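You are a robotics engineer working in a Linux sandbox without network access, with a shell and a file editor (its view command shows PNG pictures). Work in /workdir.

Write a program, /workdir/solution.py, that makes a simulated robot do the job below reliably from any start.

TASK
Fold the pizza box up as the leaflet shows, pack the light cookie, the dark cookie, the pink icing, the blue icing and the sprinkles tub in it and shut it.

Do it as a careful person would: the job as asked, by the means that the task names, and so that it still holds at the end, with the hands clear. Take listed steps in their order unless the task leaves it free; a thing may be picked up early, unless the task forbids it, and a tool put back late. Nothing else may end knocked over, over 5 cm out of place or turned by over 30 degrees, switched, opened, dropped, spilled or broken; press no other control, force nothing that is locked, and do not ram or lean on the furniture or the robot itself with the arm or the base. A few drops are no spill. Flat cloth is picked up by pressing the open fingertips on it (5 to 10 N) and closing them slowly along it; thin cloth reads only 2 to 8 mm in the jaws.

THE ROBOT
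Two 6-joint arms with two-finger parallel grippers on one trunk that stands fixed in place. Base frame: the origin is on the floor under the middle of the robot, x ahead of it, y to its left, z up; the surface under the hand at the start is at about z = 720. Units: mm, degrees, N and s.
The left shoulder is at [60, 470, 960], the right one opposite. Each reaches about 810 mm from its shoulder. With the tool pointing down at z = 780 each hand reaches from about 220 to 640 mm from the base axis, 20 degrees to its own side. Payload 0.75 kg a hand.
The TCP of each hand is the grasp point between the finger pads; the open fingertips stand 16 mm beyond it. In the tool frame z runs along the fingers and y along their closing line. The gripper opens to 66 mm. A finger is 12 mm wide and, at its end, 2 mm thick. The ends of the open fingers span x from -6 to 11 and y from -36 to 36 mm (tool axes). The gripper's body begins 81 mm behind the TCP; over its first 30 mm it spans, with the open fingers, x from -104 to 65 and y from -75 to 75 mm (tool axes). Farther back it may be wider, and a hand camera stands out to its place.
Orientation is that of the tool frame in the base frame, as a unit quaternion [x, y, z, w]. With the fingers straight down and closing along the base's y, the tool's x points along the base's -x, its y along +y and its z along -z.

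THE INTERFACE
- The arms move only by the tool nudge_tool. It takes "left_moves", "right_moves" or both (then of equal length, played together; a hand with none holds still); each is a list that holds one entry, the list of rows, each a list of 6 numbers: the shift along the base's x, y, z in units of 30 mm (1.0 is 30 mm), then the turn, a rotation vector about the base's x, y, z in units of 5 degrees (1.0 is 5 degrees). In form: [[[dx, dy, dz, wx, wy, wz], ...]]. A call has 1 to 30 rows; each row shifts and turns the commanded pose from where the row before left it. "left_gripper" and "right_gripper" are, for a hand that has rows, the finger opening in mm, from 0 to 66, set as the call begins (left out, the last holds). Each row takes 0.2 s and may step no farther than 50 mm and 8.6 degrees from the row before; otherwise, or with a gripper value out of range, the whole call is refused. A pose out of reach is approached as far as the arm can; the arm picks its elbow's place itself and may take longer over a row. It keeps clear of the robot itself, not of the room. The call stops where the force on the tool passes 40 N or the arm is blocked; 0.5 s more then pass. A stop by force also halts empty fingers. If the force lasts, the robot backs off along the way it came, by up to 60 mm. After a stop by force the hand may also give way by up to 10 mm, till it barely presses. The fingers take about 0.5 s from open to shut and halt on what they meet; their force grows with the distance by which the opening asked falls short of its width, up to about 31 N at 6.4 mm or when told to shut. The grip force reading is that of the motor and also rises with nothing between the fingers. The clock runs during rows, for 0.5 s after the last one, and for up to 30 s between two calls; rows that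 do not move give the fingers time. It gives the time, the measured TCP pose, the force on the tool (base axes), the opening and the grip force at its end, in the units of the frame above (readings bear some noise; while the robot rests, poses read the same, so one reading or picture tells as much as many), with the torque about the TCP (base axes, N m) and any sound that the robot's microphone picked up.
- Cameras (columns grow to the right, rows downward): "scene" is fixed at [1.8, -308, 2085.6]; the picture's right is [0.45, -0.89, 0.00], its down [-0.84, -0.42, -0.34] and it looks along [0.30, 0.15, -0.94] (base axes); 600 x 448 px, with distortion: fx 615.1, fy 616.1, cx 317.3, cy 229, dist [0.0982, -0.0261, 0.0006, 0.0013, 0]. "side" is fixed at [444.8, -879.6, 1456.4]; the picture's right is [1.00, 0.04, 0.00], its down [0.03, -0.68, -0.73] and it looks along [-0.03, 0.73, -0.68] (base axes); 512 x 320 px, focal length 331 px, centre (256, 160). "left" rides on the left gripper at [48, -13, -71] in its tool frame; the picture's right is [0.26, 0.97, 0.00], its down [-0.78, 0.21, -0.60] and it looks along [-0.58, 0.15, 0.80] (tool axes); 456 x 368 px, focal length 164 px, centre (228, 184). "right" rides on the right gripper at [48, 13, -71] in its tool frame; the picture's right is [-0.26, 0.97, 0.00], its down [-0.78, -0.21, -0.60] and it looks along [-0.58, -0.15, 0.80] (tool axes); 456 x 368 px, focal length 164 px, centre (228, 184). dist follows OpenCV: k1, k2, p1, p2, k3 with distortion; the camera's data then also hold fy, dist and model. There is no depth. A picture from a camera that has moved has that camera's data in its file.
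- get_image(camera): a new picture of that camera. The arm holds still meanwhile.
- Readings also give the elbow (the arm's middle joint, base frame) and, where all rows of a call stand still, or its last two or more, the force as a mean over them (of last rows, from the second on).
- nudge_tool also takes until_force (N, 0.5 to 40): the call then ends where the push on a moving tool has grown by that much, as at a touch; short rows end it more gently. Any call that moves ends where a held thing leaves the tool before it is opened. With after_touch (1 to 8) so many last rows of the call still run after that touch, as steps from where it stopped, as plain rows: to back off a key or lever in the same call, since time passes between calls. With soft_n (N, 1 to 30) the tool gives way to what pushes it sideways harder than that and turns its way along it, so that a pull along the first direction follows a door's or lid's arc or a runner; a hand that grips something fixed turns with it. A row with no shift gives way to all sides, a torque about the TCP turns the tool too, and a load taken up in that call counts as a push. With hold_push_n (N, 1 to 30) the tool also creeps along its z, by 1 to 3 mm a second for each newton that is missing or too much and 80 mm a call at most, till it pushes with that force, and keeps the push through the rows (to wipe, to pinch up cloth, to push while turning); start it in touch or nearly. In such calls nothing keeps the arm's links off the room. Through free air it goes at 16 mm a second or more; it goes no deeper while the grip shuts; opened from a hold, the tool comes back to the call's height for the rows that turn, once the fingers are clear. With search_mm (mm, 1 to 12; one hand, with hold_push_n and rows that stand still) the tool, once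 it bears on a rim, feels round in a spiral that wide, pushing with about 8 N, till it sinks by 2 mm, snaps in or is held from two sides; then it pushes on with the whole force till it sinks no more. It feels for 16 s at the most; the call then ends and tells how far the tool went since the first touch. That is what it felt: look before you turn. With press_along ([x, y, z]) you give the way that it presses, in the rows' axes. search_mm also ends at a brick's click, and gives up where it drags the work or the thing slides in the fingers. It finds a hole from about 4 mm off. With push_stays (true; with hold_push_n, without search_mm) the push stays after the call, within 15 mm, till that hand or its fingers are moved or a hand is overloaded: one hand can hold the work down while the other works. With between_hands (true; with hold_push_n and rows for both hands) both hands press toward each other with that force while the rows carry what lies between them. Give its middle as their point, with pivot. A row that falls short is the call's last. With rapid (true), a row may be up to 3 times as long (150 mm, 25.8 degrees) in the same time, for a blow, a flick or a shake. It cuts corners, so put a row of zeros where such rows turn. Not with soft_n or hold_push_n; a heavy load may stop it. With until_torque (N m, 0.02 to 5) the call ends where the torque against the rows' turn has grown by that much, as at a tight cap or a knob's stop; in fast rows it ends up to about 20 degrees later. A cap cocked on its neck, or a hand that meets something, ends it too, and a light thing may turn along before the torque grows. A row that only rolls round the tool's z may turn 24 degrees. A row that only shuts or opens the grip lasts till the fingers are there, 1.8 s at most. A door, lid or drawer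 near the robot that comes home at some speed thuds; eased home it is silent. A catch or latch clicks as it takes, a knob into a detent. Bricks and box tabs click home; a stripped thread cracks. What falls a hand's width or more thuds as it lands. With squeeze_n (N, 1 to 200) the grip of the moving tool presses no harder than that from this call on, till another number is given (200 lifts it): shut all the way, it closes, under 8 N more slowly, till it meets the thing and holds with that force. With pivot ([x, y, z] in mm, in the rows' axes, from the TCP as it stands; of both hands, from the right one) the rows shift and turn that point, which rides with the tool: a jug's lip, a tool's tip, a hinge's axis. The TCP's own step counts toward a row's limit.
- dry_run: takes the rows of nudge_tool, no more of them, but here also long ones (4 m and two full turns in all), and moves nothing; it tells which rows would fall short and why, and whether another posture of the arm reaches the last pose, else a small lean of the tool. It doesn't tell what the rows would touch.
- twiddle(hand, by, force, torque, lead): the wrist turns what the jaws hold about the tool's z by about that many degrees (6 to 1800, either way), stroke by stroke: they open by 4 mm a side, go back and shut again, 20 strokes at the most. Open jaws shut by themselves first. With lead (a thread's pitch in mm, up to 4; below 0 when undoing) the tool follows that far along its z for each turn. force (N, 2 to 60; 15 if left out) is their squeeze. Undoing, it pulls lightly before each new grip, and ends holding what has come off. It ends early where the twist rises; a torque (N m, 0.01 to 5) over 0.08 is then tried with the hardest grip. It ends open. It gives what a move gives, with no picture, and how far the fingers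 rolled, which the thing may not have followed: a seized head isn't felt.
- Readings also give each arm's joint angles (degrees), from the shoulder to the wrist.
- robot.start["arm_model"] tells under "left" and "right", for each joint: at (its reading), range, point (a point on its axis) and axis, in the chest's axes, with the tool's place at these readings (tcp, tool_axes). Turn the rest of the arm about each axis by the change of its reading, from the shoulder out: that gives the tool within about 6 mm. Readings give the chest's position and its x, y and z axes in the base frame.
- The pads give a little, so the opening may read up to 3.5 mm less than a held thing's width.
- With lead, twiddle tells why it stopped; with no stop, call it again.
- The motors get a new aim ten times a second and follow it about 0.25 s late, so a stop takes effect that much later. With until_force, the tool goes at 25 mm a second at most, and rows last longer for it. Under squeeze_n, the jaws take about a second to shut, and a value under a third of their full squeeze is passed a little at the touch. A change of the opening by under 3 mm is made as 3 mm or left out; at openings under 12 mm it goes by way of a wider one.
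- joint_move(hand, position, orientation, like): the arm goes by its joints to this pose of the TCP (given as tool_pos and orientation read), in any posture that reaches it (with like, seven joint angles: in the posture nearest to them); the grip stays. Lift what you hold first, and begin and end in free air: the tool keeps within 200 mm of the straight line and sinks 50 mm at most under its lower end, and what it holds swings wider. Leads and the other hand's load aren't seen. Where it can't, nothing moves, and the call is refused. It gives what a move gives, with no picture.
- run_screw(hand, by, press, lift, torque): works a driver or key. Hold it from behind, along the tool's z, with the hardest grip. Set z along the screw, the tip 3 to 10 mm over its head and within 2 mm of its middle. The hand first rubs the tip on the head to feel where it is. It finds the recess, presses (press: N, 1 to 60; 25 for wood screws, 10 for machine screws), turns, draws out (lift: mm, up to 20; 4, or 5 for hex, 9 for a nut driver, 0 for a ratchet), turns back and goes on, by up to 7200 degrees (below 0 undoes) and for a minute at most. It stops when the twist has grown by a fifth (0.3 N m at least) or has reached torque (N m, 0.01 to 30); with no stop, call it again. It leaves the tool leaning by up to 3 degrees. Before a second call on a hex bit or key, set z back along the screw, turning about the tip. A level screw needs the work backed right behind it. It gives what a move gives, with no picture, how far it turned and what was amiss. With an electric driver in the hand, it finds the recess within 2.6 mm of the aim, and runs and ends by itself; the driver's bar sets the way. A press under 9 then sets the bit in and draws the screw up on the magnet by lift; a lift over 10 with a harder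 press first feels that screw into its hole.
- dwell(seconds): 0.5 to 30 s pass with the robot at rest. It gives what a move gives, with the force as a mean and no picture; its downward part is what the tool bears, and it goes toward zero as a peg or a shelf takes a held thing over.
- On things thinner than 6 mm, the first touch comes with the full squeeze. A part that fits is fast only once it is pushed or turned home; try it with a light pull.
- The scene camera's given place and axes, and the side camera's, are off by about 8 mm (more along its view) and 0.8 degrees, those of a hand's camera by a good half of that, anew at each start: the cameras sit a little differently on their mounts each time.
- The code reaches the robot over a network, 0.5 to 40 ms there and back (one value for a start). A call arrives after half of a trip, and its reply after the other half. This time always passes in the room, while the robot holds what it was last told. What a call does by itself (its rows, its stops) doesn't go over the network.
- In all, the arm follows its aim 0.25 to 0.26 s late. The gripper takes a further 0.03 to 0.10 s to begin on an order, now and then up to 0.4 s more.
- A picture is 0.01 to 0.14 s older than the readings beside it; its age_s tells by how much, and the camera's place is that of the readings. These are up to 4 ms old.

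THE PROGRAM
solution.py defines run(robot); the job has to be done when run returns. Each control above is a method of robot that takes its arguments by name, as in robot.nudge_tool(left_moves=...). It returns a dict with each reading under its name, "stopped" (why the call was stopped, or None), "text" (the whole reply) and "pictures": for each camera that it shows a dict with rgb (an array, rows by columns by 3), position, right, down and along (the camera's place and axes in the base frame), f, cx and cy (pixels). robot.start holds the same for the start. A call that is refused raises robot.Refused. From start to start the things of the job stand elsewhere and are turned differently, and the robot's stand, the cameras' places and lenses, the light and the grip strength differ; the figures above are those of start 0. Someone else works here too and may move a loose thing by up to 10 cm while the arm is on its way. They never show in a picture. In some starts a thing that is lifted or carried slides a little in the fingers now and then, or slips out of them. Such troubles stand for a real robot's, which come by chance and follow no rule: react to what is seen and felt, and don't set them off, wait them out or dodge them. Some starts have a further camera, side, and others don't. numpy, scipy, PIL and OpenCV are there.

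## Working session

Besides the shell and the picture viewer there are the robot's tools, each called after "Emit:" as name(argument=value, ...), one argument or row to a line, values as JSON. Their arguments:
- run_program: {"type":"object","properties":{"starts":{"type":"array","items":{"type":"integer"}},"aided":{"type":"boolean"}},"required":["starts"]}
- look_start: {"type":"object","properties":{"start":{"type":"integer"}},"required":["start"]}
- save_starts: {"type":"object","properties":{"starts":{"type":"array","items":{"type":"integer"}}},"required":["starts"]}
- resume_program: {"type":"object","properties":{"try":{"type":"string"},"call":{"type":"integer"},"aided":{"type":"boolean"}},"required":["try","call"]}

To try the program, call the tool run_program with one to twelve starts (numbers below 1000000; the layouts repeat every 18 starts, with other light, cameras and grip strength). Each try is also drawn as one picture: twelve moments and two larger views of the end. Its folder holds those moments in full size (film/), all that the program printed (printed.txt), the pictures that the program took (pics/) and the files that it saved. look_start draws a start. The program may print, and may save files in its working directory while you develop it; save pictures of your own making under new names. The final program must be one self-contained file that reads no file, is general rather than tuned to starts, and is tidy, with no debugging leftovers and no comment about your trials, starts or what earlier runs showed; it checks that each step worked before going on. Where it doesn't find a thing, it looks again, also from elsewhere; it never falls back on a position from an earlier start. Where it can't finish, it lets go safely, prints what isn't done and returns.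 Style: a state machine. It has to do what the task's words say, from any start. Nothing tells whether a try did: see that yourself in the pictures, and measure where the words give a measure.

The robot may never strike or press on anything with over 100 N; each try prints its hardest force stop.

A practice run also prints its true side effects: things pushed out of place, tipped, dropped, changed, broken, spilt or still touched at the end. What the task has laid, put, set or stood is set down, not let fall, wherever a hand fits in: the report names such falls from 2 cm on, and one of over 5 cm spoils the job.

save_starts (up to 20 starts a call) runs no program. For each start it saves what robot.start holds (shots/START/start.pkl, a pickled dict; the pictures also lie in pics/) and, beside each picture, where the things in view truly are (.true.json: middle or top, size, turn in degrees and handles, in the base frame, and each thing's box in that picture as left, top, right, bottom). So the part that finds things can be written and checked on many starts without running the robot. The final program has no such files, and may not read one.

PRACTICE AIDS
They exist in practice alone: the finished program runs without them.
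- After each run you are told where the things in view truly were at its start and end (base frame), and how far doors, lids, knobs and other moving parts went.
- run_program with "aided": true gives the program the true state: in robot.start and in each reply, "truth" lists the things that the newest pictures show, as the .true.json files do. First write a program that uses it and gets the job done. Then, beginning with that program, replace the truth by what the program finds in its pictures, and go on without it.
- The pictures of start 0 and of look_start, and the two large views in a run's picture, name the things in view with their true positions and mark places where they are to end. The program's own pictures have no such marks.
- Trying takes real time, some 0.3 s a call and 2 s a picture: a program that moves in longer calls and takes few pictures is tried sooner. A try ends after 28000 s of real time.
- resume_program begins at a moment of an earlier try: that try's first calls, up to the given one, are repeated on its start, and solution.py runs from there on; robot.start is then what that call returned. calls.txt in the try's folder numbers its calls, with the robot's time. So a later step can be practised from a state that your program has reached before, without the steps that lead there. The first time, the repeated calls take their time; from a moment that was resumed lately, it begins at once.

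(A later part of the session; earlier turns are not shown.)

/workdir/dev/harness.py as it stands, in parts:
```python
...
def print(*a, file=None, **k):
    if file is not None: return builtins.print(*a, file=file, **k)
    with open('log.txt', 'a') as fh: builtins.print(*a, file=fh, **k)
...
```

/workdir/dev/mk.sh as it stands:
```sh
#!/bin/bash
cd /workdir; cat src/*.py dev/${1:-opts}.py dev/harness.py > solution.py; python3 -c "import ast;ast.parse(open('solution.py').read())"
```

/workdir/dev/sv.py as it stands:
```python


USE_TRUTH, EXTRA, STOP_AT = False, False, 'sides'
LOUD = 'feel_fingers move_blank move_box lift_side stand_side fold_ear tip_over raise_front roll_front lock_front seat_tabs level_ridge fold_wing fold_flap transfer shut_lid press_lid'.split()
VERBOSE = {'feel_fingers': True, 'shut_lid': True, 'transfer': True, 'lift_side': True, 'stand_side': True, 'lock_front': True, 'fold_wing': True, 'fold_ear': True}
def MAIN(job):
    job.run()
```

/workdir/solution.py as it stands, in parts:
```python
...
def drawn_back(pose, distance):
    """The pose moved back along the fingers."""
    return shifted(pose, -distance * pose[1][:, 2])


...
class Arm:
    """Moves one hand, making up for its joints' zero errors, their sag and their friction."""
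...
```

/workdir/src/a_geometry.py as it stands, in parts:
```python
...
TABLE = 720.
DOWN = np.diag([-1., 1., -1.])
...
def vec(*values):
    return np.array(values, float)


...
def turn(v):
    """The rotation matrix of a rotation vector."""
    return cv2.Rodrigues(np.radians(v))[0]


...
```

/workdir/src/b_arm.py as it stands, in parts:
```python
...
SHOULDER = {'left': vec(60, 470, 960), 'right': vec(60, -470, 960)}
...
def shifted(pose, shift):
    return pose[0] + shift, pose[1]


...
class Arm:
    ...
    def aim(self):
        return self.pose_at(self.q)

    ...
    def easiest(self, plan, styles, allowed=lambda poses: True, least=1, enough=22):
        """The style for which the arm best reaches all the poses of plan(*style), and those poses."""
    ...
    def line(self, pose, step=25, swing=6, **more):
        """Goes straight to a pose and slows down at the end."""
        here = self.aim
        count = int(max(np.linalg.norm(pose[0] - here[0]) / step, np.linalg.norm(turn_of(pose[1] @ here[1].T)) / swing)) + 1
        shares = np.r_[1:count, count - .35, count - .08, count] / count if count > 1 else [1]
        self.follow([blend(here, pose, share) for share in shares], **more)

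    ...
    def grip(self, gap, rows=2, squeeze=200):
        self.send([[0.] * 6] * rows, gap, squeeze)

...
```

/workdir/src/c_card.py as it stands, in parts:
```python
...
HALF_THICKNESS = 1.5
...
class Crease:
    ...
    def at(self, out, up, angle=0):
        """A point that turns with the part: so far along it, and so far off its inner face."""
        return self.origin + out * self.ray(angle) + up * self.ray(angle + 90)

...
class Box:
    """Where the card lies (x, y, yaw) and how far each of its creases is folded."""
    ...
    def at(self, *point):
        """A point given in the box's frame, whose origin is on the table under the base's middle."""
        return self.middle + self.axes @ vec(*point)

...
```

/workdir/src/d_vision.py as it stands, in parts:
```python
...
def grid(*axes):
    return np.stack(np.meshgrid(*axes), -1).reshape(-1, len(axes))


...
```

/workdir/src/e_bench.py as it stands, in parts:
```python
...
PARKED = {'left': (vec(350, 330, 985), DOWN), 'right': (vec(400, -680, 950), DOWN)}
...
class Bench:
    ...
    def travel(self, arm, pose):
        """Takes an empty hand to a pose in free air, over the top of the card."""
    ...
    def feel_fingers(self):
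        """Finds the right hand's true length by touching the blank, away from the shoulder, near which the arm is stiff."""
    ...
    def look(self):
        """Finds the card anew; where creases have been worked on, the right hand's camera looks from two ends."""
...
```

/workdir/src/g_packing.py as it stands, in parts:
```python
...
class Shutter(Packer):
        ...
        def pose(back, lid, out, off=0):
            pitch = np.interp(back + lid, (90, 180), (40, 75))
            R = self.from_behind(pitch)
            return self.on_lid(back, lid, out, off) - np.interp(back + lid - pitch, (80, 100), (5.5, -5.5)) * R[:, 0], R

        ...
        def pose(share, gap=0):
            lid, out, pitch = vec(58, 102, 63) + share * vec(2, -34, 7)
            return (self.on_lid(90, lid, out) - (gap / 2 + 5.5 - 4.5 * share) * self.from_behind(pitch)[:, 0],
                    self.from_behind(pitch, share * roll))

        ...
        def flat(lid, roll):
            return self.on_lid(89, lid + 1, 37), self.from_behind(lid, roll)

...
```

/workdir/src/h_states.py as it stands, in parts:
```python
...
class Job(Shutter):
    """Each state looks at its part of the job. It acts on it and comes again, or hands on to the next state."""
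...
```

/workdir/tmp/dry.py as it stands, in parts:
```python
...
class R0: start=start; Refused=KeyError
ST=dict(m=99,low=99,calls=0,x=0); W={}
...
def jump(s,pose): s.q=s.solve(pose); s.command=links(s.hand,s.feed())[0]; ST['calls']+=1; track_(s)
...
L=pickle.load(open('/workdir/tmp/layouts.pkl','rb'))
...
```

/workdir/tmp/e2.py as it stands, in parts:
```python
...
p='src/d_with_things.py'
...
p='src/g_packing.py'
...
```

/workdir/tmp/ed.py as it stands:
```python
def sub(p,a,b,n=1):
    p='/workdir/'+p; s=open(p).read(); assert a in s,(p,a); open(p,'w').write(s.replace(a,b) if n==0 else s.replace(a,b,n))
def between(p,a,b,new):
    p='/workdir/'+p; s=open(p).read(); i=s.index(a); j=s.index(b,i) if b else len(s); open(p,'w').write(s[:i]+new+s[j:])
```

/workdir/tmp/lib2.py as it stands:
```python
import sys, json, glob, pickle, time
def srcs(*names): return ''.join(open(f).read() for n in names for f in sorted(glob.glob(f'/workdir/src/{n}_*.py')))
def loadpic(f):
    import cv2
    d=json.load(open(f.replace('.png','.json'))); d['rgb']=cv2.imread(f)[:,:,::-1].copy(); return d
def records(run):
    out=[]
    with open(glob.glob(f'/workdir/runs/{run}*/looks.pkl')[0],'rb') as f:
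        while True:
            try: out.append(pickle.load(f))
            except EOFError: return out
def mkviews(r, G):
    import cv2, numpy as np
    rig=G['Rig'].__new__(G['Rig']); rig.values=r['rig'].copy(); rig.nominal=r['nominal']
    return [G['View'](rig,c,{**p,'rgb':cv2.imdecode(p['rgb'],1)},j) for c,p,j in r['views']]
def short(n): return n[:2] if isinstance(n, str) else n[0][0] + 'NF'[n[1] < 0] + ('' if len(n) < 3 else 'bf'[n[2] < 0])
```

```bash
cd /workdir && sed -n 70,100p src/a_geometry.py; cat tmp/dry.py
```

```text
    return np.radians(np.r_[np.cross(point, axis), axis])


def freedoms(R, point):
    """The six twists along and about the axes of a frame."""
    return [slide(axis) for axis in R.T] + [spin(axis, point) for axis in R.T]


"""Kinematic dry run: no physics, the card does what is expected."""
from lib2 import *
exec(''.join(open(f).read() for f in sorted(glob.glob('/workdir/src/*.py'))))
np.set_printoptions(suppress=True,precision=0,linewidth=200)
start=pickle.load(open('/workdir/shots/13/start.pkl','rb'))
class R0: start=start; Refused=KeyError
ST=dict(m=99,low=99,calls=0,x=0); W={}
def track_(s):
    ST['m']=min(ST['m'],s.margin(s.aim)); ST['low']=min(ST['low'],(hull(s.aim)[2:,2]-HULL[2:,3]).min()-TABLE); ST['x']=max(ST['x'],(hull(s.aim)[:,0]+HULL[:,3]).max())
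Arm.joints=property(lambda s:s.__dict__.get('q',np.delete(start[s.hand+'_joint angles'],2)*JOINT_SIGN[s.hand]))
Arm.gap=property(lambda s:s.__dict__.get('g',66))
def send(s,rows,gap=None,squeeze=200):
    ST['calls']+=1; s.clicks+=1
    if gap is not None: s.g={4:52.,6:40.}.get(squeeze) or (gap+8 if squeeze==12 and gap else s.g if gap==0 and 20<s.gap<43 and s.gap!=30 and s.gap!=34 and s.gap!=40 else {0:2.}.get(gap,gap))
def jump(s,pose): s.q=s.solve(pose); s.command=links(s.hand,s.feed())[0]; ST['calls']+=1; track_(s)
_rows=Arm.rows
def rows(s): track_(s); return _rows(s)
Arm.send=send; Arm.jump=jump; Arm.hold=lambda s,t:None; Arm.rows=rows
Bench.view=lambda s,c:None; agreement=lambda *a:1.; support=lambda b,v:-abs(b.values-W['job'].box.values).sum()
Job.things_show=lambda s:False
find_thing=lambda v,t,m,h,floor=4,d=0:vec(*W[t.name][:2],TABLE+floor); find_tray=lambda v:W['tray']
_tr=Job.transfer
def tr(s,arm,thing,goal,a,b):
    _tr(s,arm,thing,goal,a,b); W[thing.name]=goal; ST['note']=f"{arm.hand[0].upper()}{'' if s.in_box(goal,0) else goal[:2]} t{np.degrees(np.arccos(-a[2,2])):.0f}"
Job.transfer=tr
def track(b,*a):
    return b.with_angles({'back':17}) if b['back']==20 else b
L=pickle.load(open('/workdir/tmp/layouts.pkl','rb'))
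FOLDED={**{e:88 for e in EARS},('side',1):89,('side',-1):89,'front':90,'ridge':82,'inner':97,'back':18,'lid':-2,('wing',1):90,('wing',-1):90,'flap':68}
def dry(st,place=None,state='sides',angles={},loud=True,fault=0):
    T=L[st]; W.update({t.name:np.array(T[t.name]['centre']) for t in THINGS}); b=T['pizza box']
    c=np.mean([W[t.name][:2] for t in THINGS],0); yaw=T['pink icing']['yaw']; u=turn(yaw*Z)[:2,:2]; c=c+u@vec(0,8.7)
    W['tray']=np.array([c+u@vec(85*i,135*j) for i,j in((1,1),(1,-1),(-1,-1),(-1,1))],np.float32)
    J=W['job']=Job(R0); J.rig.values[:24]=fault; J.tray=W['tray']; J.box=Box.flat(*(place or (*b['centre'][:2],b['yaw']%360))).with_angles(angles); J.state=state
    for a in (J.left,J.right): a.jump(PARKED[a.hand])
    for n in 'move_blank move_box lift_side stand_side fold_ear tip_over raise_front roll_front lock_front level_ridge fold_wing fold_flap pack shut_lid press_lid'.split():
        def g(*a,_f=getattr(J,n),_n=n):
            ST.update(m=99,low=99,x=0,note='')
            try: out=_f(*a)
            except Trouble as e: ST.setdefault('bad',Counter())[_n,type(e).__name__[0],str(a[0])[:16] if a else '']+=1; raise
            if loud: print(f"{_n[:6]}{ST['note'] or [int(x) for x in (a[0][:2] if 'move' in _n else a)]} m{ST['m']:.0f}"+f" z{ST['low']:.0f} x{ST['x']:.0f}"*(loud>1),end='; ')
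            return out
        setattr(J,n,g)
    ST['calls']=0; t0=time.time(); print(st,round(W['tray'][:,1].min()),end=' '); J.run(); print('->',J.state,ST['calls'],dict(ST.pop('bad',{})))
if __name__=='__main__':
    if len(sys.argv)==1: dry(15,loud=2)
    elif sys.argv[1]=='pack':
        for st in L: dry(st,(402,-215,187),'packing',FOLDED)
    elif sys.argv[1]=='mc':
        rng=np.random.default_rng(int(sys.argv[2]))
        for st in list(L)*2: dry(st,loud=False,fault=rng.normal(size=24)*Rig.DOUBT[:24]*.9)
    else:
        for st in L: dry(st,loud=False)
```

```bash
cd /workdir && grep -n "def grid" -A4 src/*.py; cat src/c_card.py
```

```text
src/d_vision.py:159:def grid(*axes):
src/d_vision.py-160-    return np.stack(np.meshgrid(*axes), -1).reshape(-1, len(axes))
src/d_vision.py-161-
src/d_vision.py-162-
src/d_vision.py-163-def locate(box, view, reach, swing):
# ---------------------------------------------------------------------------------------- the card

NEAR, FAR = 1, -1       # the box's two sides, along its x axis
BACK, FRONT = 1, -1     # its two ends, along its y axis
HALF_THICKNESS = 1.5
WALL, LID = 48.2, 182.3
HALF_WIDTH = 91.5
EARS = [('ear', side, end) for end in (FRONT, BACK) for side in (NEAR, FAR)]
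CHAINS = ['front', 'ridge', 'inner'], ['back', 'lid']


def blank_parts():
    """name: (parent, point on the crease, direction away from the parent, outline) on the flat blank."""
    def whole(*half):
        return list(half) + [(-x, y) for x, y in half[::-1]]

    def handed(side, *outline):
        return [(side * x, y) for x, y in outline][::side]

    parts = {
        'base': (None, (0, 0), (0, 0), whole((91.5, -96.5), (91.5, 96.5))),
        'front': ('base', (0, -96.5), (0, -1), whole((91.5, -144.7), (91.5, -96.5))),
        'ridge': ('front', (0, -144.7), (0, -1), whole((88, -151.3), (91.5, -144.7))),
        'inner': ('ridge', (0, -151.3), (0, -1),
                  whole((33, -199), (33, -202), (66, -202), (66, -199), (86, -199), (88, -151.3))),
        'back': ('base', (0, 96.5), (0, 1), whole((91.5, 96.5), (91.5, 144.7))),
        'lid': ('back', (0, 144.7), (0, 1), whole((86.6, 144.7), (86.6, 327))),
        'flap': ('lid', (0, 327), (0, 1), whole((80, 327), (68, 368))),
    }
    for side in (NEAR, FAR):
        parts['side', side] = ('base', (side * 91.5, 0), (side, 0),
                               handed(side, (91.5, -93.3), (139.5, -93.3), (139.5, 93.3), (91.5, 93.3)))
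        parts['ear', side, FRONT] = (('side', side), (0, -93.3), (0, -1),
                                     handed(side, (94.5, -93.3), (94.5, -155), (126, -155), (137, -137), (137, -93.3)))
        parts['ear', side, BACK] = (('side', side), (0, 93.3), (0, 1),
                                    handed(side, (137, 93.3), (137, 131), (126, 149), (94.5, 149), (94.5, 93.3)))
        parts['wing', side] = ('lid', (side * 86.6, 0), (side, 0),
                               handed(side, (86.6, 149), (100, 158), (113, 173), (125, 195), (125, 306), (86.6, 320)))
    return parts


class Blank:
    """The flat blank: its parts, a map of them, and points along their cut edges and creases."""
    CORNER = vec(-150, -215)

    def __init__(self):
        parts = blank_parts()
        self.names = list(parts)
        self.parent = [self.names.index(p[0] or 'base') for p in parts.values()]
        self.crease = np.array([(*p[1], 0) for p in parts.values()], float)
        self.axis = np.cross([(*p[2], 0) for p in parts.values()], Z)
        self.carries = np.eye(len(parts), dtype=bool)
        for k in range(len(parts) - 1, 0, -1):
            self.carries[self.parent[k]] |= self.carries[k]
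        self.map = np.full((600, 300), -1, np.int16)
        for k, (*_, outline) in enumerate(parts.values()):
            cv2.fillPoly(self.map, [np.round(outline - self.CORNER).astype(np.int32)], k)
        marks = []
        for k, (*_, outline) in enumerate(parts.values()):
            for a, b in zip(np.array(outline), np.roll(outline, -1, 0)):
                length, along = np.linalg.norm(b - a), unit(b - a)
                out = vec(along[1], -along[0])
                for s in np.linspace(3, length - 3, int(length / 5.5)) if length > 11 else ():
                    beside = self.part_at(a + s * along + 1.8 * out)
                    in_slit = abs(a[0]) == abs(b[0]) == 94.5
                    if not in_slit and (beside < 0 or (k and beside == self.parent[k])):
                        marks.append((*(a + s * along), 0, *along, 0, k, beside >= 0))
        marks = np.array(marks)
        self.point, self.along = marks[:, :3], marks[:, 3:6]
        self.part, self.fold = marks[:, 6].astype(int), marks[:, 7] > 0

    def part_at(self, points):
        cell = np.clip(np.round(points - self.CORNER), 0, (299, 599)).astype(int)
        return self.map[cell[..., 1], cell[..., 0]]


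BLANK = Blank()


class Crease:
    """A crease: a point on it, the way its part points when flat, and the way that it folds."""

    def __init__(self, origin, out, up):
        self.origin, self.out, self.up, self.axis = origin, out, up, np.cross(out, up)

    def ray(self, angle):
        cos, sin = cos_sin(angle)
        return cos * self.out + sin * self.up

    def at(self, out, up, angle=0):
        """A point that turns with the part: so far along it, and so far off its inner face."""
        return self.origin + out * self.ray(angle) + up * self.ray(angle + 90)

    def hand(self, tip, lean, tilt=0, flip=1):
        """A pose closing across the crease: leaning about it, tilted along it, and either way round."""
        return tip, turn(tilt * self.ray(lean)) @ tool_axes(flip * self.ray(lean), -self.ray(lean + 90))


class Box:
    """Where the card lies (x, y, yaw) and how far each of its creases is folded."""

    def __init__(self, values):
        self.values = np.array(values, float)
        self.middle, self.yaw = vec(*self.values[:2], TABLE), self.values[2]
        self.axes = turn(self.yaw * Z)
        R, origin = [self.axes], [self.middle + HALF_THICKNESS * Z]
        for parent, crease, axis, angle in zip(BLANK.parent[1:], BLANK.crease[1:], BLANK.axis[1:], self.values[3:]):
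            R.append(R[parent] @ turn(angle * axis))
            origin.append(origin[parent] + (R[parent] - R[-1]) @ crease)
        self.R, self.origin = np.array(R), np.array(origin)

    @property
    def slope(self):
        """How steeply the back wall and the lid rise together."""
        return self['back'] + self['lid'] * LID / (LID + WALL)

    @property
    def can_rest(self):
        """Whether the card could stay like this: only what is locked in keeps a tight fold."""
        fold = self['ridge'] + self['inner']
        return (fold > 150 if self['front'] > 72 else fold < 122) and (self['lid'] > 72) == (self['back'] > 72)

    @staticmethod
    def flat(x, y, yaw):
        return Box(np.r_[x, y, yaw, np.zeros(len(BLANK.names) - 1)])

    @staticmethod
    def index(name):
        return BLANK.names.index(name) + 2

    def __getitem__(self, name):
        return self.values[self.index(name)]

    def with_angles(self, angles):
        values = self.values.copy()
        for name, angle in angles.items():
            values[self.index(name)] = angle
        return Box(values)

    def sloped(self, slope):
        return self.with_angles({'back': slope, 'lid': 0})

    def placed(self, x, y, yaw):
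        return Box(np.r_[x, y, yaw, self.values[3:]])

    def at(self, *point):
        """A point given in the box's frame, whose origin is on the table under the base's middle."""
        return self.middle + self.axes @ vec(*point)

    def crease(self, name, along=0):
        """A part's crease, with its origin at this place along it (as on the flat blank)."""
        k = BLANK.names.index(name)
        R, origin = self.R[BLANK.parent[k]], self.origin[BLANK.parent[k]]
        return Crease(origin + R @ (BLANK.crease[k] + along * abs(BLANK.axis[k])), R @ np.cross(Z, BLANK.axis[k]), R[:, 2])

    def points(self):
        """Points along all of its edges."""
        return self.origin[BLANK.part] + np.einsum('nij,nj->ni', self.R[BLANK.part], BLANK.point)

    def twists(self):
        """How the card moves with each of the values."""
        creases = [spin(R @ axis, origin + R @ crease)
                   for R, origin, axis, crease in zip(self.R, self.origin, BLANK.axis, BLANK.crease)]
        return np.array([slide(X), slide(Y), spin(Z, self.middle)] + creases[1:])

    def slots_behind(self, points, eye):
        """Which of the points the eye sees against the dark slots in the base."""
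        floor = points + (points - eye) * (points[:, 2:] - self.origin[0, 2]) / np.maximum(eye[2] - points[:, 2:], 1)
        x, y, _ = ((floor - self.middle) @ self.axes).T
        return (abs(abs(x) - 49.5) < 19) & (abs(y + 89.5) < 4.5)

    def hides(self, points, eye):
        """Which of the points some part of the card hides from the eye."""
        near = (points[None] - self.origin[:, None]) @ self.R
        far = (eye - self.origin)[:, None] @ self.R
        crosses = (near[..., 2] * far[..., 2] < 0) & (abs(near[..., 2]) > 2)
        share = near[..., 2:] / np.where(crosses[..., None], near[..., 2:] - far[..., 2:], 1)
        hit = BLANK.part_at((near + share * (far - near))[..., :2])
        return (crosses & (hit == np.arange(len(self.R))[:, None])).any(0)
```

```bash
cd /workdir/tmp && cat > e1.py <<'EOF'
from ed import *
between('src/e_bench.py', "    def feel_fingers(self):", "    def look(self):", '''    def feel_fingers(self):
        """Finds the right hand's true length by touching the blank, away from the shoulder, where the arm yields enough."""
        def plan(x, y, heading):
            return [(vec(x, y, TABLE + z), turn(heading * Z) @ DOWN) for z in (70, 12)]

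        arm, heights = self.right, []
        arm.grip(0)
        places = np.array([self.box.at(x, y, 0)[:2] for x, y in grid((0, 60, -60), (-120, -40, 40, 120, 220))])
        places = places[places[:, 0] > 290]
        for reach in (430, 370):
            order = abs(np.linalg.norm(places - SHOULDER[arm.hand][:2], axis=1) - reach).argsort()
            _, (above, near) = arm.easiest(plan, [(*places[k], heading) for k in order[:3] for heading in (0, 45, -45)])
            self.travel(arm, above)
            arm.line(near)
            for depth in (11, 13, 15, 17):
                arm.line(shifted(near, -depth * Z), step=5)
                if arm.pose[0][2] > arm.aim[0][2] + 4:
                    break
            heights.append(arm.pose[0][2] - TABLE - 2 * HALF_THICKNESS)
            arm.line(above)
        arm.longer += np.mean(heights)
        self.stale = True

''')
EOF
python3 e1.py; cat > ff.py <<'EOF'
from dry import *
for st in L:
    b=L[st]['pizza box']; J=W['job']=Job(R0); J.box=Box.flat(*b['centre'][:2],b['yaw']%360); J.right.jump(PARKED['right'])
    pts=[]; f=J.travel; J.travel=lambda a,p:(pts.append(p[0][:2]),f(a,p)); ST['m']=99
    J.feel_fingers(); print(st,J.box.values[:3],pts,[round(np.linalg.norm(p-(60,-470))) for p in pts],round(ST['m']))
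EOF
python3 ff.py
```

```text
0 [ 364. -161.  161.] [array([ 408., -218.]), array([ 382., -294.])] [429, 367] 21
1 [ 375. -152.  146.] [array([ 402., -219.]), array([ 303., -152.])] [425, 400] 25
2 [ 408. -250.  148.] [array([ 378., -184.]), array([ 387., -284.])] [428, 376] 22
3 [ 413. -246.  165.] [array([ 461., -300.]), array([ 403., -285.])] [435, 390] 24
4 [ 411. -230.  166.] [array([ 362., -177.]), array([ 416., -458.])] [421, 356] 19
5 [ 317. -239.  213.] [array([ 487., -391.]), array([ 437., -424.])] [434, 380] 22
6 [ 516. -304.  189.] [array([ 491., -531.]), array([ 476., -432.])] [435, 417] 27
7 [ 494. -320.  206.] [array([ 493., -454.]), array([ 423., -310.])] [433, 396] 25
8 [ 401. -181.  153.] [array([ 436., -244.]), array([ 400., -315.])] [439, 374] 22
9 [ 454. -261.  170.] [array([ 402., -211.]), array([ 388., -290.])] [429, 374] 22
10 [ 393. -168.  195.] [array([ 403., -207.]), array([ 345., -222.])] [433, 378] 22
11 [ 306. -295.  175.] [array([ 376., -181.]), array([ 369., -260.])] [429, 374] 21
12 [ 442. -243.  148.] [array([ 472., -309.]), array([ 429., -377.])] [442, 381] 23
13 [ 358. -161.  180.] [array([ 298., -121.]), array([ 418., -381.])] [422, 369] 21
14 [ 443. -316.  189.] [array([ 437., -276.]), array([ 377., -286.])] [424, 367] 21
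15 [ 383. -336.  171.] [array([ 402., -217.]), array([ 389., -296.])] [425, 372] 21
16 [ 307. -263.  158.] [array([ 352., -152.]), array([ 322., -226.])] [432, 358] 19
17 [ 302. -185.  183.] [array([ 360., -142.]), array([ 364., -222.])] [444, 392] 24
```

```bash
cd /workdir && sed -i -e "s/'sides'/'ears'/" dev/sv.py && dev/mk.sh sv && head -4 dev/sv.py | cut -c1-100
```

```text
USE_TRUTH, EXTRA, STOP_AT = False, False, 'ears'
LOUD = 'feel_fingers move_blank move_box lift_side stand_side fold_ear tip_over raise_front roll_fro
```

Emit:
run_program(
  starts=[113,119,108,114,124],
)

```text
start 113: the program ran to its end; ended at 544 s after 353 calls; force stops 0; side effects: none; picture: runs/090_start113/film.png
truly, at the start (base frame, mm): pizza box middle [317.0, -239.0, 721.0], turned -147.0 degrees; light cookie middle [415.0, 145.0, 732.0], turned -109.0 degrees; pizza box inside top [318.0, -241.0, 723.0], turned -147.0 degrees; dark cookie middle [402.0, 70.0, 732.0], turned -89.0 degrees; pink icing middle [497.0, 118.0, 735.0], turned -109.0 degrees; blue icing middle [483.0, 43.0, 735.0], turned -109.0 degrees; sprinkles tub middle [564.0, 55.0, 735.0], turned -109.0 degrees; pizza box left side middle [414.0, -177.0, 721.0], turned to 0.0 degrees (shut 90.0, open 0.0); pizza box back wall middle [382.0, -341.0, 721.0], turned to -0.0 degrees (shut 90.0, open 0.0); pizza box front wall middle [252.0, -138.0, 721.0], turned to -0.0 degrees (shut 90.0, open 0.0); pizza box left back ear middle [479.0, -279.0, 721.0], turned to 0.0 degrees (shut 90.0, open 0.0); pizza box left front ear middle [348.0, -74.0, 721.0], turned to -0.0 degrees (shut 90.0, open 0.0); pizza box wall top middle [237.0, -114.0, 721.0], turned to -0.0 degrees (shut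 90.0, open 0.0); pizza box right side middle [219.0, -302.0, 721.0], turned to 0.0 degrees (shut 90.0, open 0.0); pizza box inner wall middle [223.0, -92.0, 721.0], turned to 0.0 degrees (shut 90.0, open 0.0); pizza box right back ear middle [284.0, -403.0, 721.0], turned to 0.0 degrees (shut 90.0, open 0.0)
truly, at the end (base frame, mm): pizza box middle [387.0, -323.0, 722.0], turned 172.0 degrees; light cookie middle [415.0, 145.0, 732.0], turned -109.0 degrees; pizza box inside top [387.0, -324.0, 723.0], turned 172.0 degrees; dark cookie middle [402.0, 70.0, 732.0], turned -89.0 degrees; pink icing middle [497.0, 118.0, 735.0], turned -109.0 degrees; blue icing middle [483.0, 43.0, 735.0], turned -109.0 degrees; sprinkles tub middle [564.0, 55.0, 735.0], turned -109.0 degrees; pizza box lid flap middle [339.0, -667.0, 722.0], turned to 0.1 degrees (shut 90.0, open 0.0); pizza box left lid wing middle [459.0, -574.0, 722.0], turned to 0.6 degrees (shut 90.0, open 0.0); pizza box lid middle [355.0, -557.0, 721.0], turned to 0.0 degrees (shut 90.0, open 0.0); pizza box right lid wing middle [249.0, -545.0, 722.0], turned to 0.2 degrees (shut 90.0, open 0.0); pizza box left back ear middle [467.0, -455.0, 745.0], turned to -8.2 degrees (shut 90.0, open 0.0); pizza box back wall middle [371.0, -442.0, 722.0], turned to -0.1 degrees (shut 90.0, open 0.0); pizza box right back ear middle [274.0, -428.0, 745.0], turned to -9.1 degrees (shut 90.0, open 0.0); lighting board middle [535.0, 615.0, 767.0], turned -180.0 degrees; teal party tray middle [480.0, 83.0, 725.0], turned -109.0 degrees
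truly, parts that move: pizza box left side turns from 90 (shut) to 0 (open) degrees: 0 at the start, 0 to 145 on the way, 86.3 at the end; pizza box back wall turns from 90 (shut) to 0 (open) degrees: -0 at the start, -1.5 to 2.2 on the way, -0.1 at the end; pizza box front wall turns from 90 (shut) to 0 (open) degrees: -0 at the start, -4.8 to 2.5 on the way, 0.8 at the end; pizza box left back ear turns from 90 (shut) to 0 (open) degrees: 0 at the start, -20.8 to 1.3 on the way, -8.2 at the end; pizza box left front ear turns from 90 (shut) to 0 (open) degrees: -0 at the start, -20.4 to 6.7 on the way, -8 at the end; pizza box wall top turns from 90 (shut) to 0 (open) degrees: -0 at the start, -0 to 2.3 on the way, 1.1 at the end; pizza box right side turns from 90 (shut) to 0 (open) degrees: 0 at the start, 0 to 145.2 on the way, 86.2 at the end; pizza box inner wall turns from 90 (shut) to 0 (open) degrees: 0 at the start, 0 to 1.2 on the way, 1.1 at the end

start 119: the program ran to its end; ended at 425 s after 261 calls; force stops 0; side effects: none; picture: runs/090_start119/film.png
truly, at the start (base frame, mm): pizza box middle [306.0, -295.0, 721.0], turned 175.0 degrees; light cookie middle [283.0, 93.0, 732.0], turned -90.0 degrees; pizza box inside top [306.0, -297.0, 723.0], turned 175.0 degrees; dark cookie middle [295.0, 17.0, 732.0], turned -70.0 degrees; pink icing middle [370.0, 93.0, 735.0], turned -90.0 degrees; blue icing middle [380.0, 17.0, 735.0], turned -90.0 degrees; sprinkles tub middle [453.0, 55.0, 735.0], turned -90.0 degrees; teal party tray middle [365.0, 55.0, 725.0], turned -90.0 degrees; pizza box inner wall middle [322.0, -121.0, 721.0], turned to 0.0 degrees (shut 90.0, open 0.0); pizza box left side middle [422.0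, -306.0, 721.0], turned to 0.0 degrees (shut 90.0, open 0.0); pizza box wall top middle [320.0, -148.0, 721.0], turned to -0.0 degrees (shut 90.0, open 0.0); pizza box left back ear middle [411.0, -425.0, 721.0], turned to 0.0 degrees (shut 90.0, open 0.0); pizza box back wall middle [296.0, -416.0, 721.0], turned to -0.0 degrees (shut 90.0, open 0.0); pizza box front wall middle [317.0, -175.0, 721.0], turned to -0.0 degrees (shut 90.0, open 0.0); pizza box left front ear middle [432.0, -184.0, 721.0], turned to -0.0 degrees (shut 90.0, open 0.0); pizza box right front ear middle [202.0, -163.0, 721.0], turned to -0.0 degrees (shut 90.0, open 0.0)
truly, at the end (base frame, mm): pizza box middle [409.0, -309.0, 722.0], turned 162.0 degrees; light cookie middle [283.0, 93.0, 732.0], turned -90.0 degrees; pizza box inside top [409.0, -310.0, 723.0], turned 162.0 degrees; dark cookie middle [295.0, 17.0, 732.0], turned -70.0 degrees; pink icing middle [370.0, 93.0, 735.0], turned -90.0 degrees; blue icing middle [380.0, 17.0, 735.0], turned -90.0 degrees; sprinkles tub middle [453.0, 55.0, 735.0], turned -90.0 degrees; pizza box left lid wing middle [435.0, -569.0, 722.0], turned to 0.3 degrees (shut 90.0, open 0.0); pizza box lid flap middle [300.0, -638.0, 722.0], turned to 0.2 degrees (shut 90.0, open 0.0); pizza box lid middle [335.0, -533.0, 721.0], turned to 0.1 degrees (shut 90.0, open 0.0); pizza box left back ear middle [464.0, -453.0, 745.0], turned to -7.7 degrees (shut 90.0, open 0.0); pizza box right lid wing middle [234.0, -503.0, 722.0], turned to 0.1 degrees (shut 90.0, open 0.0); pizza box back wall middle [371.0, -423.0, 722.0], turned to -0.2 degrees (shut 90.0, open 0.0); lighting board middle [535.0, 565.0, 767.0], turned -180.0 degrees; pizza box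 right back ear middle [279.0, -392.0, 745.0], turned to -9.0 degrees (shut 90.0, open 0.0); teal party tray middle [365.0, 55.0, 725.0], turned -90.0 degrees
truly, parts that move: pizza box inner wall turns from 90 (shut) to 0 (open) degrees: 0 at the start, 0 to 1.6 on the way, 0.6 at the end; pizza box left side turns from 90 (shut) to 0 (open) degrees: 0 at the start, 0 to 144.7 on the way, 86 at the end; pizza box wall top turns from 90 (shut) to 0 (open) degrees: -0 at the start, -0 to 2.3 on the way, 0.3 at the end; pizza box left back ear turns from 90 (shut) to 0 (open) degrees: 0 at the start, -20 to 0.9 on the way, -7.7 at the end; pizza box back wall turns from 90 (shut) to 0 (open) degrees: -0 at the start, -2.2 to 1.8 on the way, -0.2 at the end; pizza box front wall turns from 90 (shut) to 0 (open) degrees: -0 at the start, -4.6 to 1.8 on the way, 0.7 at the end; pizza box left front ear turns from 90 (shut) to 0 (open) degrees: -0 at the start, -19.6 to 5.9 on the way, -7.4 at the end; pizza box right front ear turns from 90 (shut) to 0 (open) degrees: -0 at the start, -20.8 to 4.6 on the way, -8.8 at the end

start 108: the program ran to its end; ended at 466 s after 293 calls; force stops 0; side effects: none; picture: runs/090_start108/film.png
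truly, at the start (base frame, mm): pizza box middle [364.0, -161.0, 721.0], turned 161.0 degrees; light cookie middle [333.0, 193.0, 732.0], turned -90.0 degrees; pizza box inside top [363.0, -163.0, 723.0], turned 161.0 degrees; dark cookie middle [345.0, 117.0, 732.0], turned -70.0 degrees; pink icing middle [420.0, 193.0, 735.0], turned -90.0 degrees; blue icing middle [430.0, 117.0, 735.0], turned -90.0 degrees; sprinkles tub middle [503.0, 155.0, 735.0], turned -90.0 degrees; teal party tray middle [415.0, 155.0, 725.0], turned -90.0 degrees; pizza box inner wall middle [420.0, 4.0, 721.0], turned to 0.0 degrees (shut 90.0, open 0.0); pizza box right side middle [255.0, -124.0, 721.0], turned to 0.0 degrees (shut 90.0, open 0.0); pizza box front wall middle [403.0, -47.0, 721.0], turned to -0.0 degrees (shut 90.0, open 0.0); pizza box right front ear middle [294.0, -8.0, 721.0], turned to -0.0 degrees (shut 90.0, open 0.0); pizza box wall top middle [412.0, -21.0, 721.0], turned to -0.0 degrees (shut 90.0, open 0.0); pizza box back wall middle [325.0, -276.0, 721.0], turned to -0.0 degrees (shut 90.0, open 0.0); pizza box right back ear middle [216.0, -238.0, 721.0], turned to 0.0 degrees (shut 90.0, open 0.0); pizza box left side middle [474.0, -199.0, 721.0], turned to 0.0 degrees (shut 90.0, open 0.0)
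truly, at the end (base frame, mm): pizza box middle [415.0, -334.0, 722.0], turned 160.0 degrees; light cookie middle [333.0, 193.0, 732.0], turned -90.0 degrees; pizza box inside top [414.0, -336.0, 723.0], turned 160.0 degrees; dark cookie middle [345.0, 117.0, 732.0], turned -70.0 degrees; pink icing middle [420.0, 193.0, 735.0], turned -90.0 degrees; blue icing middle [430.0, 117.0, 735.0], turned -90.0 degrees; sprinkles tub middle [503.0, 155.0, 735.0], turned -90.0 degrees; pizza box left lid wing middle [431.0, -596.0, 722.0], turned to 0.1 degrees (shut 90.0, open 0.0); pizza box lid flap middle [294.0, -660.0, 722.0], turned to 0.6 degrees (shut 90.0, open 0.0); pizza box lid middle [333.0, -556.0, 721.0], turned to 0.1 degrees (shut 90.0, open 0.0); pizza box left back ear middle [464.0, -480.0, 745.0], turned to -9.0 degrees (shut 90.0, open 0.0); pizza box right lid wing middle [232.0, -522.0, 722.0], turned to 0.4 degrees (shut 90.0, open 0.0); teal party tray middle [415.0, 155.0, 725.0], turned -90.0 degrees; pizza box back wall middle [373.0, -448.0, 722.0], turned to -0.1 degrees (shut 90.0, open 0.0); pizza box right back ear middle [282.0, -413.0, 745.0], turned to -10.5 degrees (shut 90.0, open 0.0); pizza box left side middle [502.0, -367.0, 746.0], turned to 86.4 degrees (shut 90.0, open 0.0)
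truly, parts that move: pizza box inner wall turns from 90 (shut) to 0 (open) degrees: 0 at the start, 0 to 2.1 on the way, 0.6 at the end; pizza box right side turns from 90 (shut) to 0 (open) degrees: 0 at the start, 0 to 146 on the way, 87.2 at the end; pizza box front wall turns from 90 (shut) to 0 (open) degrees: -0 at the start, -3.3 to 4.7 on the way, 0.7 at the end; pizza box right front ear turns from 90 (shut) to 0 (open) degrees: -0 at the start, -23.2 to 1 on the way, -10.2 at the end; pizza box wall top turns from 90 (shut) to 0 (open) degrees: -0 at the start, -0 to 2.7 on the way, 1 at the end; pizza box back wall turns from 90 (shut) to 0 (open) degrees: -0 at the start, -5.3 to 1.5 on the way, -0.1 at the end; pizza box right back ear turns from 90 (shut) to 0 (open) degrees: 0 at the start, -23.7 to 0.9 on the way, -10.5 at the end; pizza box left side turns from 90 (shut) to 0 (open) degrees: 0 at the start, 0 to 145.5 on the way, 86.4 at the end

start 114: the program ran to its end; ended at 459 s after 284 calls; force stops 0; side effects: none; picture: runs/090_start114/film.png
truly, at the start (base frame, mm): pizza box middle [516.0, -304.0, 721.0], turned -171.0 degrees; light cookie middle [567.0, 25.0, 732.0], turned 100.0 degrees; pizza box inside top [516.0, -306.0, 723.0], turned -171.0 degrees; dark cookie middle [543.0, 98.0, 732.0], turned 120.0 degrees; pink icing middle [481.0, 11.0, 735.0], turned 100.0 degrees; blue icing middle [459.0, 84.0, 735.0], turned 100.0 degrees; sprinkles tub middle [393.0, 35.0, 735.0], turned 100.0 degrees; pizza box right side middle [402.0, -323.0, 721.0], turned to 0.0 degrees (shut 90.0, open 0.0); pizza box right back ear middle [421.0, -441.0, 721.0], turned to 0.0 degrees (shut 90.0, open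 0.0); pizza box right front ear middle [382.0, -202.0, 721.0], turned to -0.0 degrees (shut 90.0, open 0.0); pizza box back wall middle [535.0, -423.0, 721.0], turned to -0.0 degrees (shut 90.0, open 0.0); pizza box front wall middle [496.0, -185.0, 721.0], turned to -0.0 degrees (shut 90.0, open 0.0); teal party tray middle [480.0, 49.0, 725.0], turned 100.0 degrees; pizza box wall top middle [491.0, -158.0, 721.0], turned to -0.0 degrees (shut 90.0, open 0.0); pizza box left side middle [630.0, -285.0, 721.0], turned to 0.0 degrees (shut 90.0, open 0.0); pizza box inner wall middle [487.0, -131.0, 721.0], turned to 0.0 degrees (shut 90.0, open 0.0)
truly, at the end (base frame, mm): pizza box middle [395.0, -331.0, 722.0], turned 156.0 degrees; light cookie middle [567.0, 25.0, 732.0], turned 100.0 degrees; pizza box inside top [394.0, -332.0, 723.0], turned 156.0 degrees; dark cookie middle [543.0, 98.0, 732.0], turned 120.0 degrees; pink icing middle [481.0, 11.0, 735.0], turned 100.0 degrees; blue icing middle [459.0, 84.0, 735.0], turned 100.0 degrees; sprinkles tub middle [393.0, 35.0, 735.0], turned 100.0 degrees; pizza box left lid wing middle [394.0, -593.0, 722.0], turned to 0.5 degrees (shut 90.0, open 0.0); pizza box lid flap middle [253.0, -648.0, 722.0], turned to 0.1 degrees (shut 90.0, open 0.0); pizza box lid middle [299.0, -547.0, 721.0], turned to 0.1 degrees (shut 90.0, open 0.0); pizza box left back ear middle [435.0, -480.0, 745.0], turned to -8.2 degrees (shut 90.0, open 0.0); pizza box back wall middle [346.0, -441.0, 722.0], turned to -0.1 degrees (shut 90.0, open 0.0); pizza box right lid wing middle [201.0, -506.0, 722.0], turned to 0.9 degrees (shut 90.0, open 0.0); pizza box right back ear middle [258.0, -401.0, 745.0], turned to -7.3 degrees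 (shut 90.0, open 0.0); pizza box left side middle [480.0, -369.0, 746.0], turned to 86.2 degrees (shut 90.0, open 0.0); lighting board middle [585.0, 565.0, 767.0], turned -180.0 degrees
truly, parts that move: pizza box right side turns from 90 (shut) to 0 (open) degrees: 0 at the start, 0 to 144.5 on the way, 85.5 at the end; pizza box right back ear turns from 90 (shut) to 0 (open) degrees: 0 at the start, -19.4 to 0.7 on the way, -7.3 at the end; pizza box right front ear turns from 90 (shut) to 0 (open) degrees: -0 at the start, -19 to 0.4 on the way, -7 at the end; pizza box back wall turns from 90 (shut) to 0 (open) degrees: -0 at the start, -0.6 to 1.6 on the way, -0.1 at the end; pizza box front wall turns from 90 (shut) to 0 (open) degrees: -0 at the start, -6.5 to 1 on the way, 0.8 at the end; pizza box wall top turns from 90 (shut) to 0 (open) degrees: -0 at the start, -0 to 2.7 on the way, 0.9 at the end; pizza box left side turns from 90 (shut) to 0 (open) degrees: 0 at the start, 0 to 145 on the way, 86.2 at the end; pizza box inner wall turns from 90 (shut) to 0 (open) degrees: 0 at the start, 0 to 2.2 on the way, 1.1 at the end

start 124: the program ran to its end; ended at 535 s after 222 calls; force stops 0; side effects: none; picture: runs/090_start124/film.png
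truly, at the start (base frame, mm): pizza box middle [308.0, -262.0, 721.0], turned 158.0 degrees; light cookie middle [281.0, 150.0, 732.0], turned -94.0 degrees; pizza box inside top [307.0, -264.0, 723.0], turned 158.0 degrees; dark cookie middle [288.0, 73.0, 732.0], turned -74.0 degrees; pink icing middle [368.0, 144.0, 735.0], turned -94.0 degrees; blue icing middle [372.0, 67.0, 735.0], turned -94.0 degrees; sprinkles tub middle [448.0, 100.0, 735.0], turned -94.0 degrees; teal party tray middle [360.0, 106.0, 725.0], turned -94.0 degrees; pizza box front wall middle [352.0, -150.0, 721.0], turned to -0.0 degrees (shut 90.0, open 0.0); pizza box wall top middle [362.0, -125.0, 721.0], turned to -0.0 degrees (shut 90.0, open 0.0); pizza box left front ear middle [460.0, -191.0, 721.0], turned to -0.0 degrees (shut 90.0, open 0.0); pizza box inner wall middle [372.0, -100.0, 721.0], turned to -0.0 degrees (shut 90.0, open 0.0); pizza box left side middle [415.0, -305.0, 721.0], turned to 0.0 degrees (shut 90.0, open 0.0); pizza box right front ear middle [245.0, -106.0, 721.0], turned to -0.0 degrees (shut 90.0, open 0.0); pizza box right side middle [200.0, -220.0, 721.0], turned to 0.0 degrees (shut 90.0, open 0.0); pizza box back wall middle [263.0, -375.0, 721.0], turned to -0.0 degrees (shut 90.0, open 0.0)
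truly, at the end (base frame, mm): pizza box middle [314.0, -834.0, 344.0], turned 177.0 degrees; light cookie middle [281.0, 150.0, 732.0], turned -94.0 degrees; dark cookie middle [288.0, 73.0, 732.0], turned -74.0 degrees; pink icing middle [368.0, 144.0, 735.0], turned -94.0 degrees; blue icing middle [372.0, 67.0, 735.0], turned -94.0 degrees; sprinkles tub middle [448.0, 100.0, 735.0], turned -94.0 degrees; teal party tray middle [360.0, 106.0, 725.0], turned -94.0 degrees; lighting board middle [535.0, 615.0, 767.0], turned -180.0 degrees
truly, parts that move: pizza box front wall turns from 90 (shut) to 0 (open) degrees: -0 at the start, -4.1 to 0.2 on the way, -1 at the end; pizza box wall top turns from 90 (shut) to 0 (open) degrees: -0 at the start, -0 to 1.6 on the way, 1.4 at the end; pizza box left front ear turns from 90 (shut) to 0 (open) degrees: -0 at the start, -0 to 0.1 on the way, 0.1 at the end; pizza box inner wall turns from 90 (shut) to 0 (open) degrees: -0 at the start, -0 to 1.1 on the way, 1.1 at the end; pizza box left side turns from 90 (shut) to 0 (open) degrees: 0 at the start, 0 to 0.2 on the way, 0.2 at the end; pizza box right front ear turns from 90 (shut) to 0 (open) degrees: -0 at the start, -9.2 to 0.3 on the way, -9.2 at the end; pizza box right side turns from 90 (shut) to 0 (open) degrees: 0 at the start, 0 to 70.3 on the way, 39.2 at the end; pizza box back wall turns from 90 (shut) to 0 (open) degrees: -0 at the start, -0 to 1.5 on the way, 1.2 at the end
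```

```bash
cd /workdir && cut -c1-150 runs/090_start124/log.txt | head -90; cat runs/090_start124/steps.txt | tr '\n' ';'
```

```text
74s#72 feel_fingers
85s#73 r [-235  355  236] e [1 1 3] F [-3  2 -1] g 0.0 0.0 16.9 
88s#75 r [   3 -118   10] e [ 3  2 -2] F [3 9 5] g  0.0 16.4 
90s#76 r [   1 -125    4] e [ 1 -5  3] F [ 3  8 11] g  0.0 16.7 
91s#77 r [   1 -125    4] e [ 1 -5  5] F [ 4 11 14] g  0.0 16.6 
92s#78 r [  -1 -121   71] e [-1 -1  1] F [ 0  1 -8] g  0.0 17.2 
95s#80 r [-58 -37  10] e [ 2  3 -2] F [5 8 6] g  0.0 16.3 
96s#81 r [-61 -43   4] e [-1 -3  3] F [ 7 12 13] g  0.0 16.5 
97s#82 r [-62 -44   4] e [-2 -4  5] F [ 6  9 18] g  0.0 16.6 
98s#83 r [-64 -45  73] e [-4 -5  3] F [-5 -8 -6] g  0.0 16.1 
98s#83 survey [ 305.3 -265.6  158.6] None longer 1.5
   saw [ 2.1  2.2 -0. ]
100s#85 move_box [ 405. -325.  162.]
100s#85 move_blank [ 405. -325.  162.]
   saw [-3.5  2.3 -8. ]
114s#95 lift_side 1
116s#96 r [-158  322  233] e [-2  0  3] F [-5  0 -6] g 60.0 59.8 0.1 
120s#99 r [ 116 -118    7] e [ 1  0 -2] F [0 5 6] g  59.8 0.1 
120s#100 r [ 116 -117    8] e [1 1 0] F [ 0 -3 -8] g  59.8 0.0 
121s#101 r [ 115 -119   10] e [ 0 -1  1] F [ 0 -2 -5] g  59.8 0.0 
122s#102 r [ 115 -119    8] e [ 0 -1 -1] F [2 3 5] g  59.8 0.1 
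123s#103 r [ 115 -118    3] e [0 0 1] F [ 3 11 12] g  59.8 0.2 
125s#104 r [ 117 -121    2] e [ 2 -3  1] F [ 2  6 10] g 34.0 41.6 11.6 
126s#105 r [ 117 -121    1] e [ 2 -3  1] F [ 7  9 10] g  41.8 11.3 
127s#106 r [ 117 -121    2] e [ 2 -3  2] F [ 5  7 10] g 0.0 41.6 22.3 
131s#107 r [ 108 -120   19] e [ 0 -2  2] F [9 8 8] g  41.4 22.1 
140s#109 r [ 108 -120   21] e [ 0 -2  4] F [ 9  9 10] g 47.0 46.2 0.1 
141s#110 r [  91 -113   36] e [1 1 1] F [ 1  0 -8] g  47.5 0.0 
144s#111 r [ 113 -118   55] e [ 0  0 -1] F [ -5 -12  -6] g 60.0 60.5 0.0 
145s#112 r [ 115 -118    7] e [ 1  0 -1] F [4 7 6] g  60.5 0.0 
146s#113 r [ 113 -118    7] e [ 0  0 -2] F [ -4 -11  -9] g  60.3 0.1 
147s#114 r [ 112 -119   10] e [-1 -1  1] F [ -5 -11  -8] g  60.5 0.1 
148s#115 r [ 114 -121   11] e [ 0 -3  2] F [ 4 10  4] g  60.5 0.0 
148s#116 r [ 114 -120    3] e [ 1 -2  1] F [3 6 7] g  60.3 0.0 
150s#117 r [ 113 -123    3] e [ 0 -5  1] F [0 4 6] g 30.960914892583098 38.2 11.5 
151s#118 r [ 114 -123    3] e [ 1 -5  3] F [5 8 8] g  38.0 11.0 
152s#119 r [ 114 -123    3] e [ 0 -5  3] F [4 6 8] g 0.0 37.8 22.8 
156s#120 r [ 105 -121   18] e [-3 -3  1] F [9 8 5] g  37.8 21.9 
165s#122 r [ 106 -122   21] e [-2 -4  4] F [10 11 10] g 47.0 45.8 0.2 
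166s#123 r [  88 -116   34] e [-3 -3  0] F [ 1  1 -7] g  46.8 0.6 
169s#124 r [ 112 -118   58] e [-1  0  1] F [ -5 -11  -6] g 60.0 59.8 0.1 
170s#125 r [ 108 -122   11] e [-2 -4  2] F [4 9 5] g  59.8 0.2 
171s#126 r [ 110 -119    8] e [ 0 -1 -1] F [-2 -4  4] g  59.8 0.1 
172s#127 r [ 110 -121    9] e [ 0 -3  1] F [4 9 4] g  59.8 0.1 
172s#128 r [ 111 -119    8] e [ 1 -1  0] F [-1 -4  4] g  59.8 0.1 
173s#129 r [ 110 -122    3] e [-1 -4  2] F [ 4 11  9] g  59.6 0.1 
175s#130 r [ 108 -124    3] e [-2 -6  2] F [0 4 6] g 25.164657825808206 28.1 7.4 
177s#131 r [ 109 -124    3] e [-1 -6  3] F [3 6 0] g  25.4 0.6 
177s#131 STOP 1 (right hand): the held thing left the tool; the commanded pose is now the
sides: the right hand has lost its hold
184s#135 heard: thud
sides: the card is not to be seen as expected
sides: the card is not to be seen as expected
sides: the card is not to be seen as expected
sides: the card is not to be seen as expected
sides: the card is not to be seen as expected
sides: the card is not to be seen as expected
sides: the card is not to be seen as expected
sides: the card is not to be seen as expected
sides: the card is not to be seen as expected
sides: the card is not to be seen as expected
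sides: the card is not to be seen as expected
Not done: sides, ears, front_wall, back_wall, wings, flap, packing, lid
535s#222 end sides cpu 396
0 0.0 survey;83 98.4 sides;93 112.1 sides;134 181.8 sides;142 189.2 sides;150 205.0 sides;158 241.9 sides;166 278.5 sides;174 315.1 sides;182 351.9 sides;190 388.6 sides;198 425.1 sides;206 461.9 sides;214 498.6 sides;
```

View /workdir/runs/090_start124/film.png

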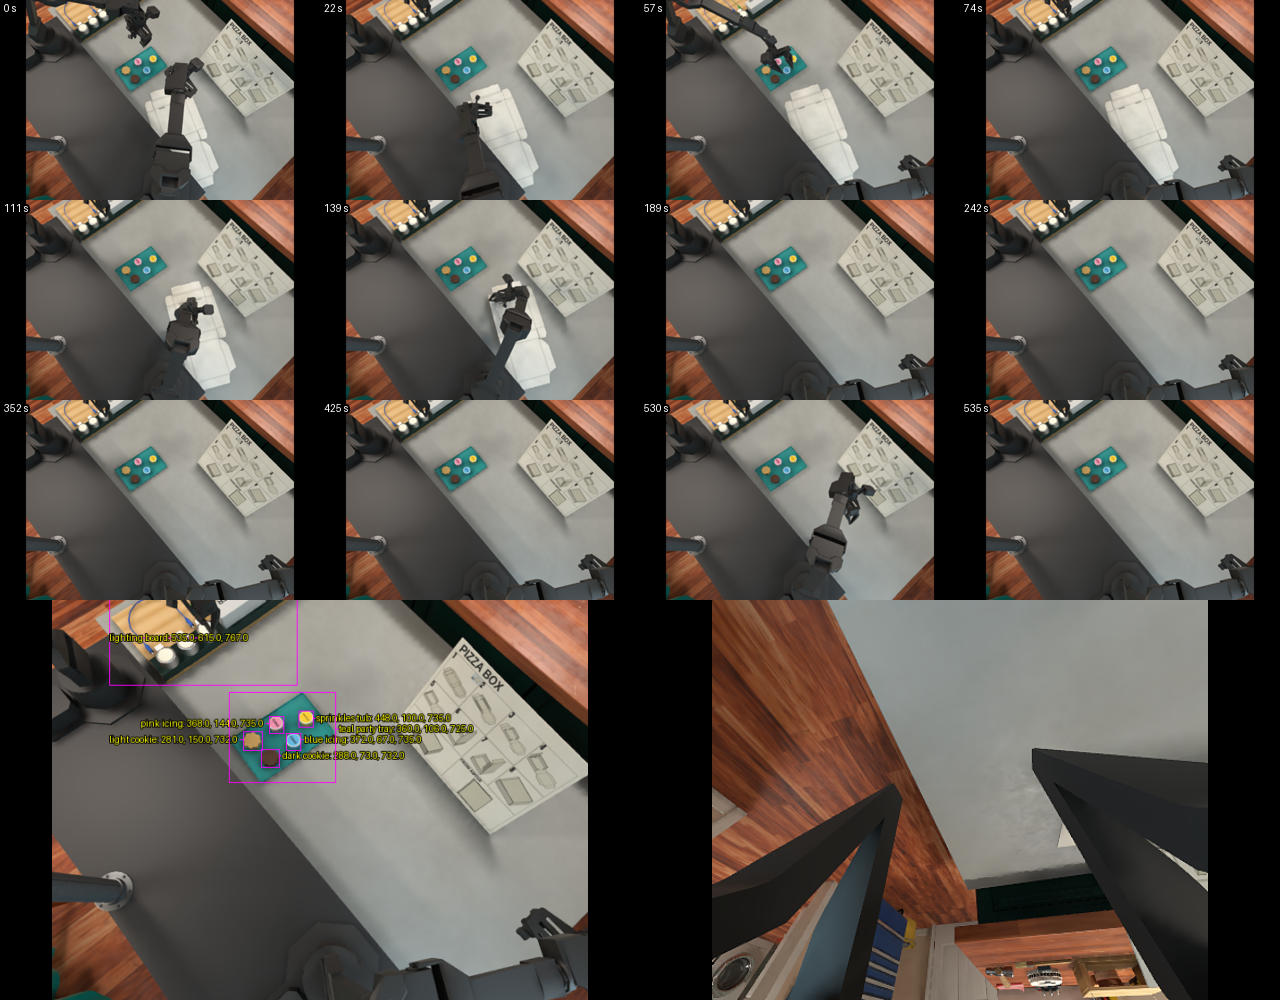

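```bash
cd /workdir && sed -n 128,137p runs/090_start124/calls.txt; cat src/*.py > solution.py; cat >> solution.py <<'EOF'


def run(robot):
    def shot(n):
        for c in ('right', 'scene', 'side'):
            try: cv2.imwrite(f'z{n}_{c}.png', robot.get_image(camera=c)['pictures'][c]['rgb'][..., ::-1])
            except robot.Refused: pass
    arm = Arm(robot, 'right', np.zeros(12))
    shot(0)
    arm.grip(47, rows=3); shot(1)
    arm.line(drawn_back(arm.aim, 50)); shot(2); print(arm.reading['right_ft_force'], arm.gap)
    arm.grip(66); shot(3)
    arm.line(drawn_back(arm.aim, 50)); shot(4); print(arm.reading['right_ft_force'], arm.gap)
EOF
```

```text
128 172.3 s nudge_tool
129 173.0 s nudge_tool
130 175.3 s nudge_tool
131 176.8 s nudge_tool
132 178.1 s nudge_tool
133 179.7 s nudge_tool
134 181.8 s joint_move
135 183.9 s joint_move
136 184.8 s nudge_tool
137 184.8 s get_image
```

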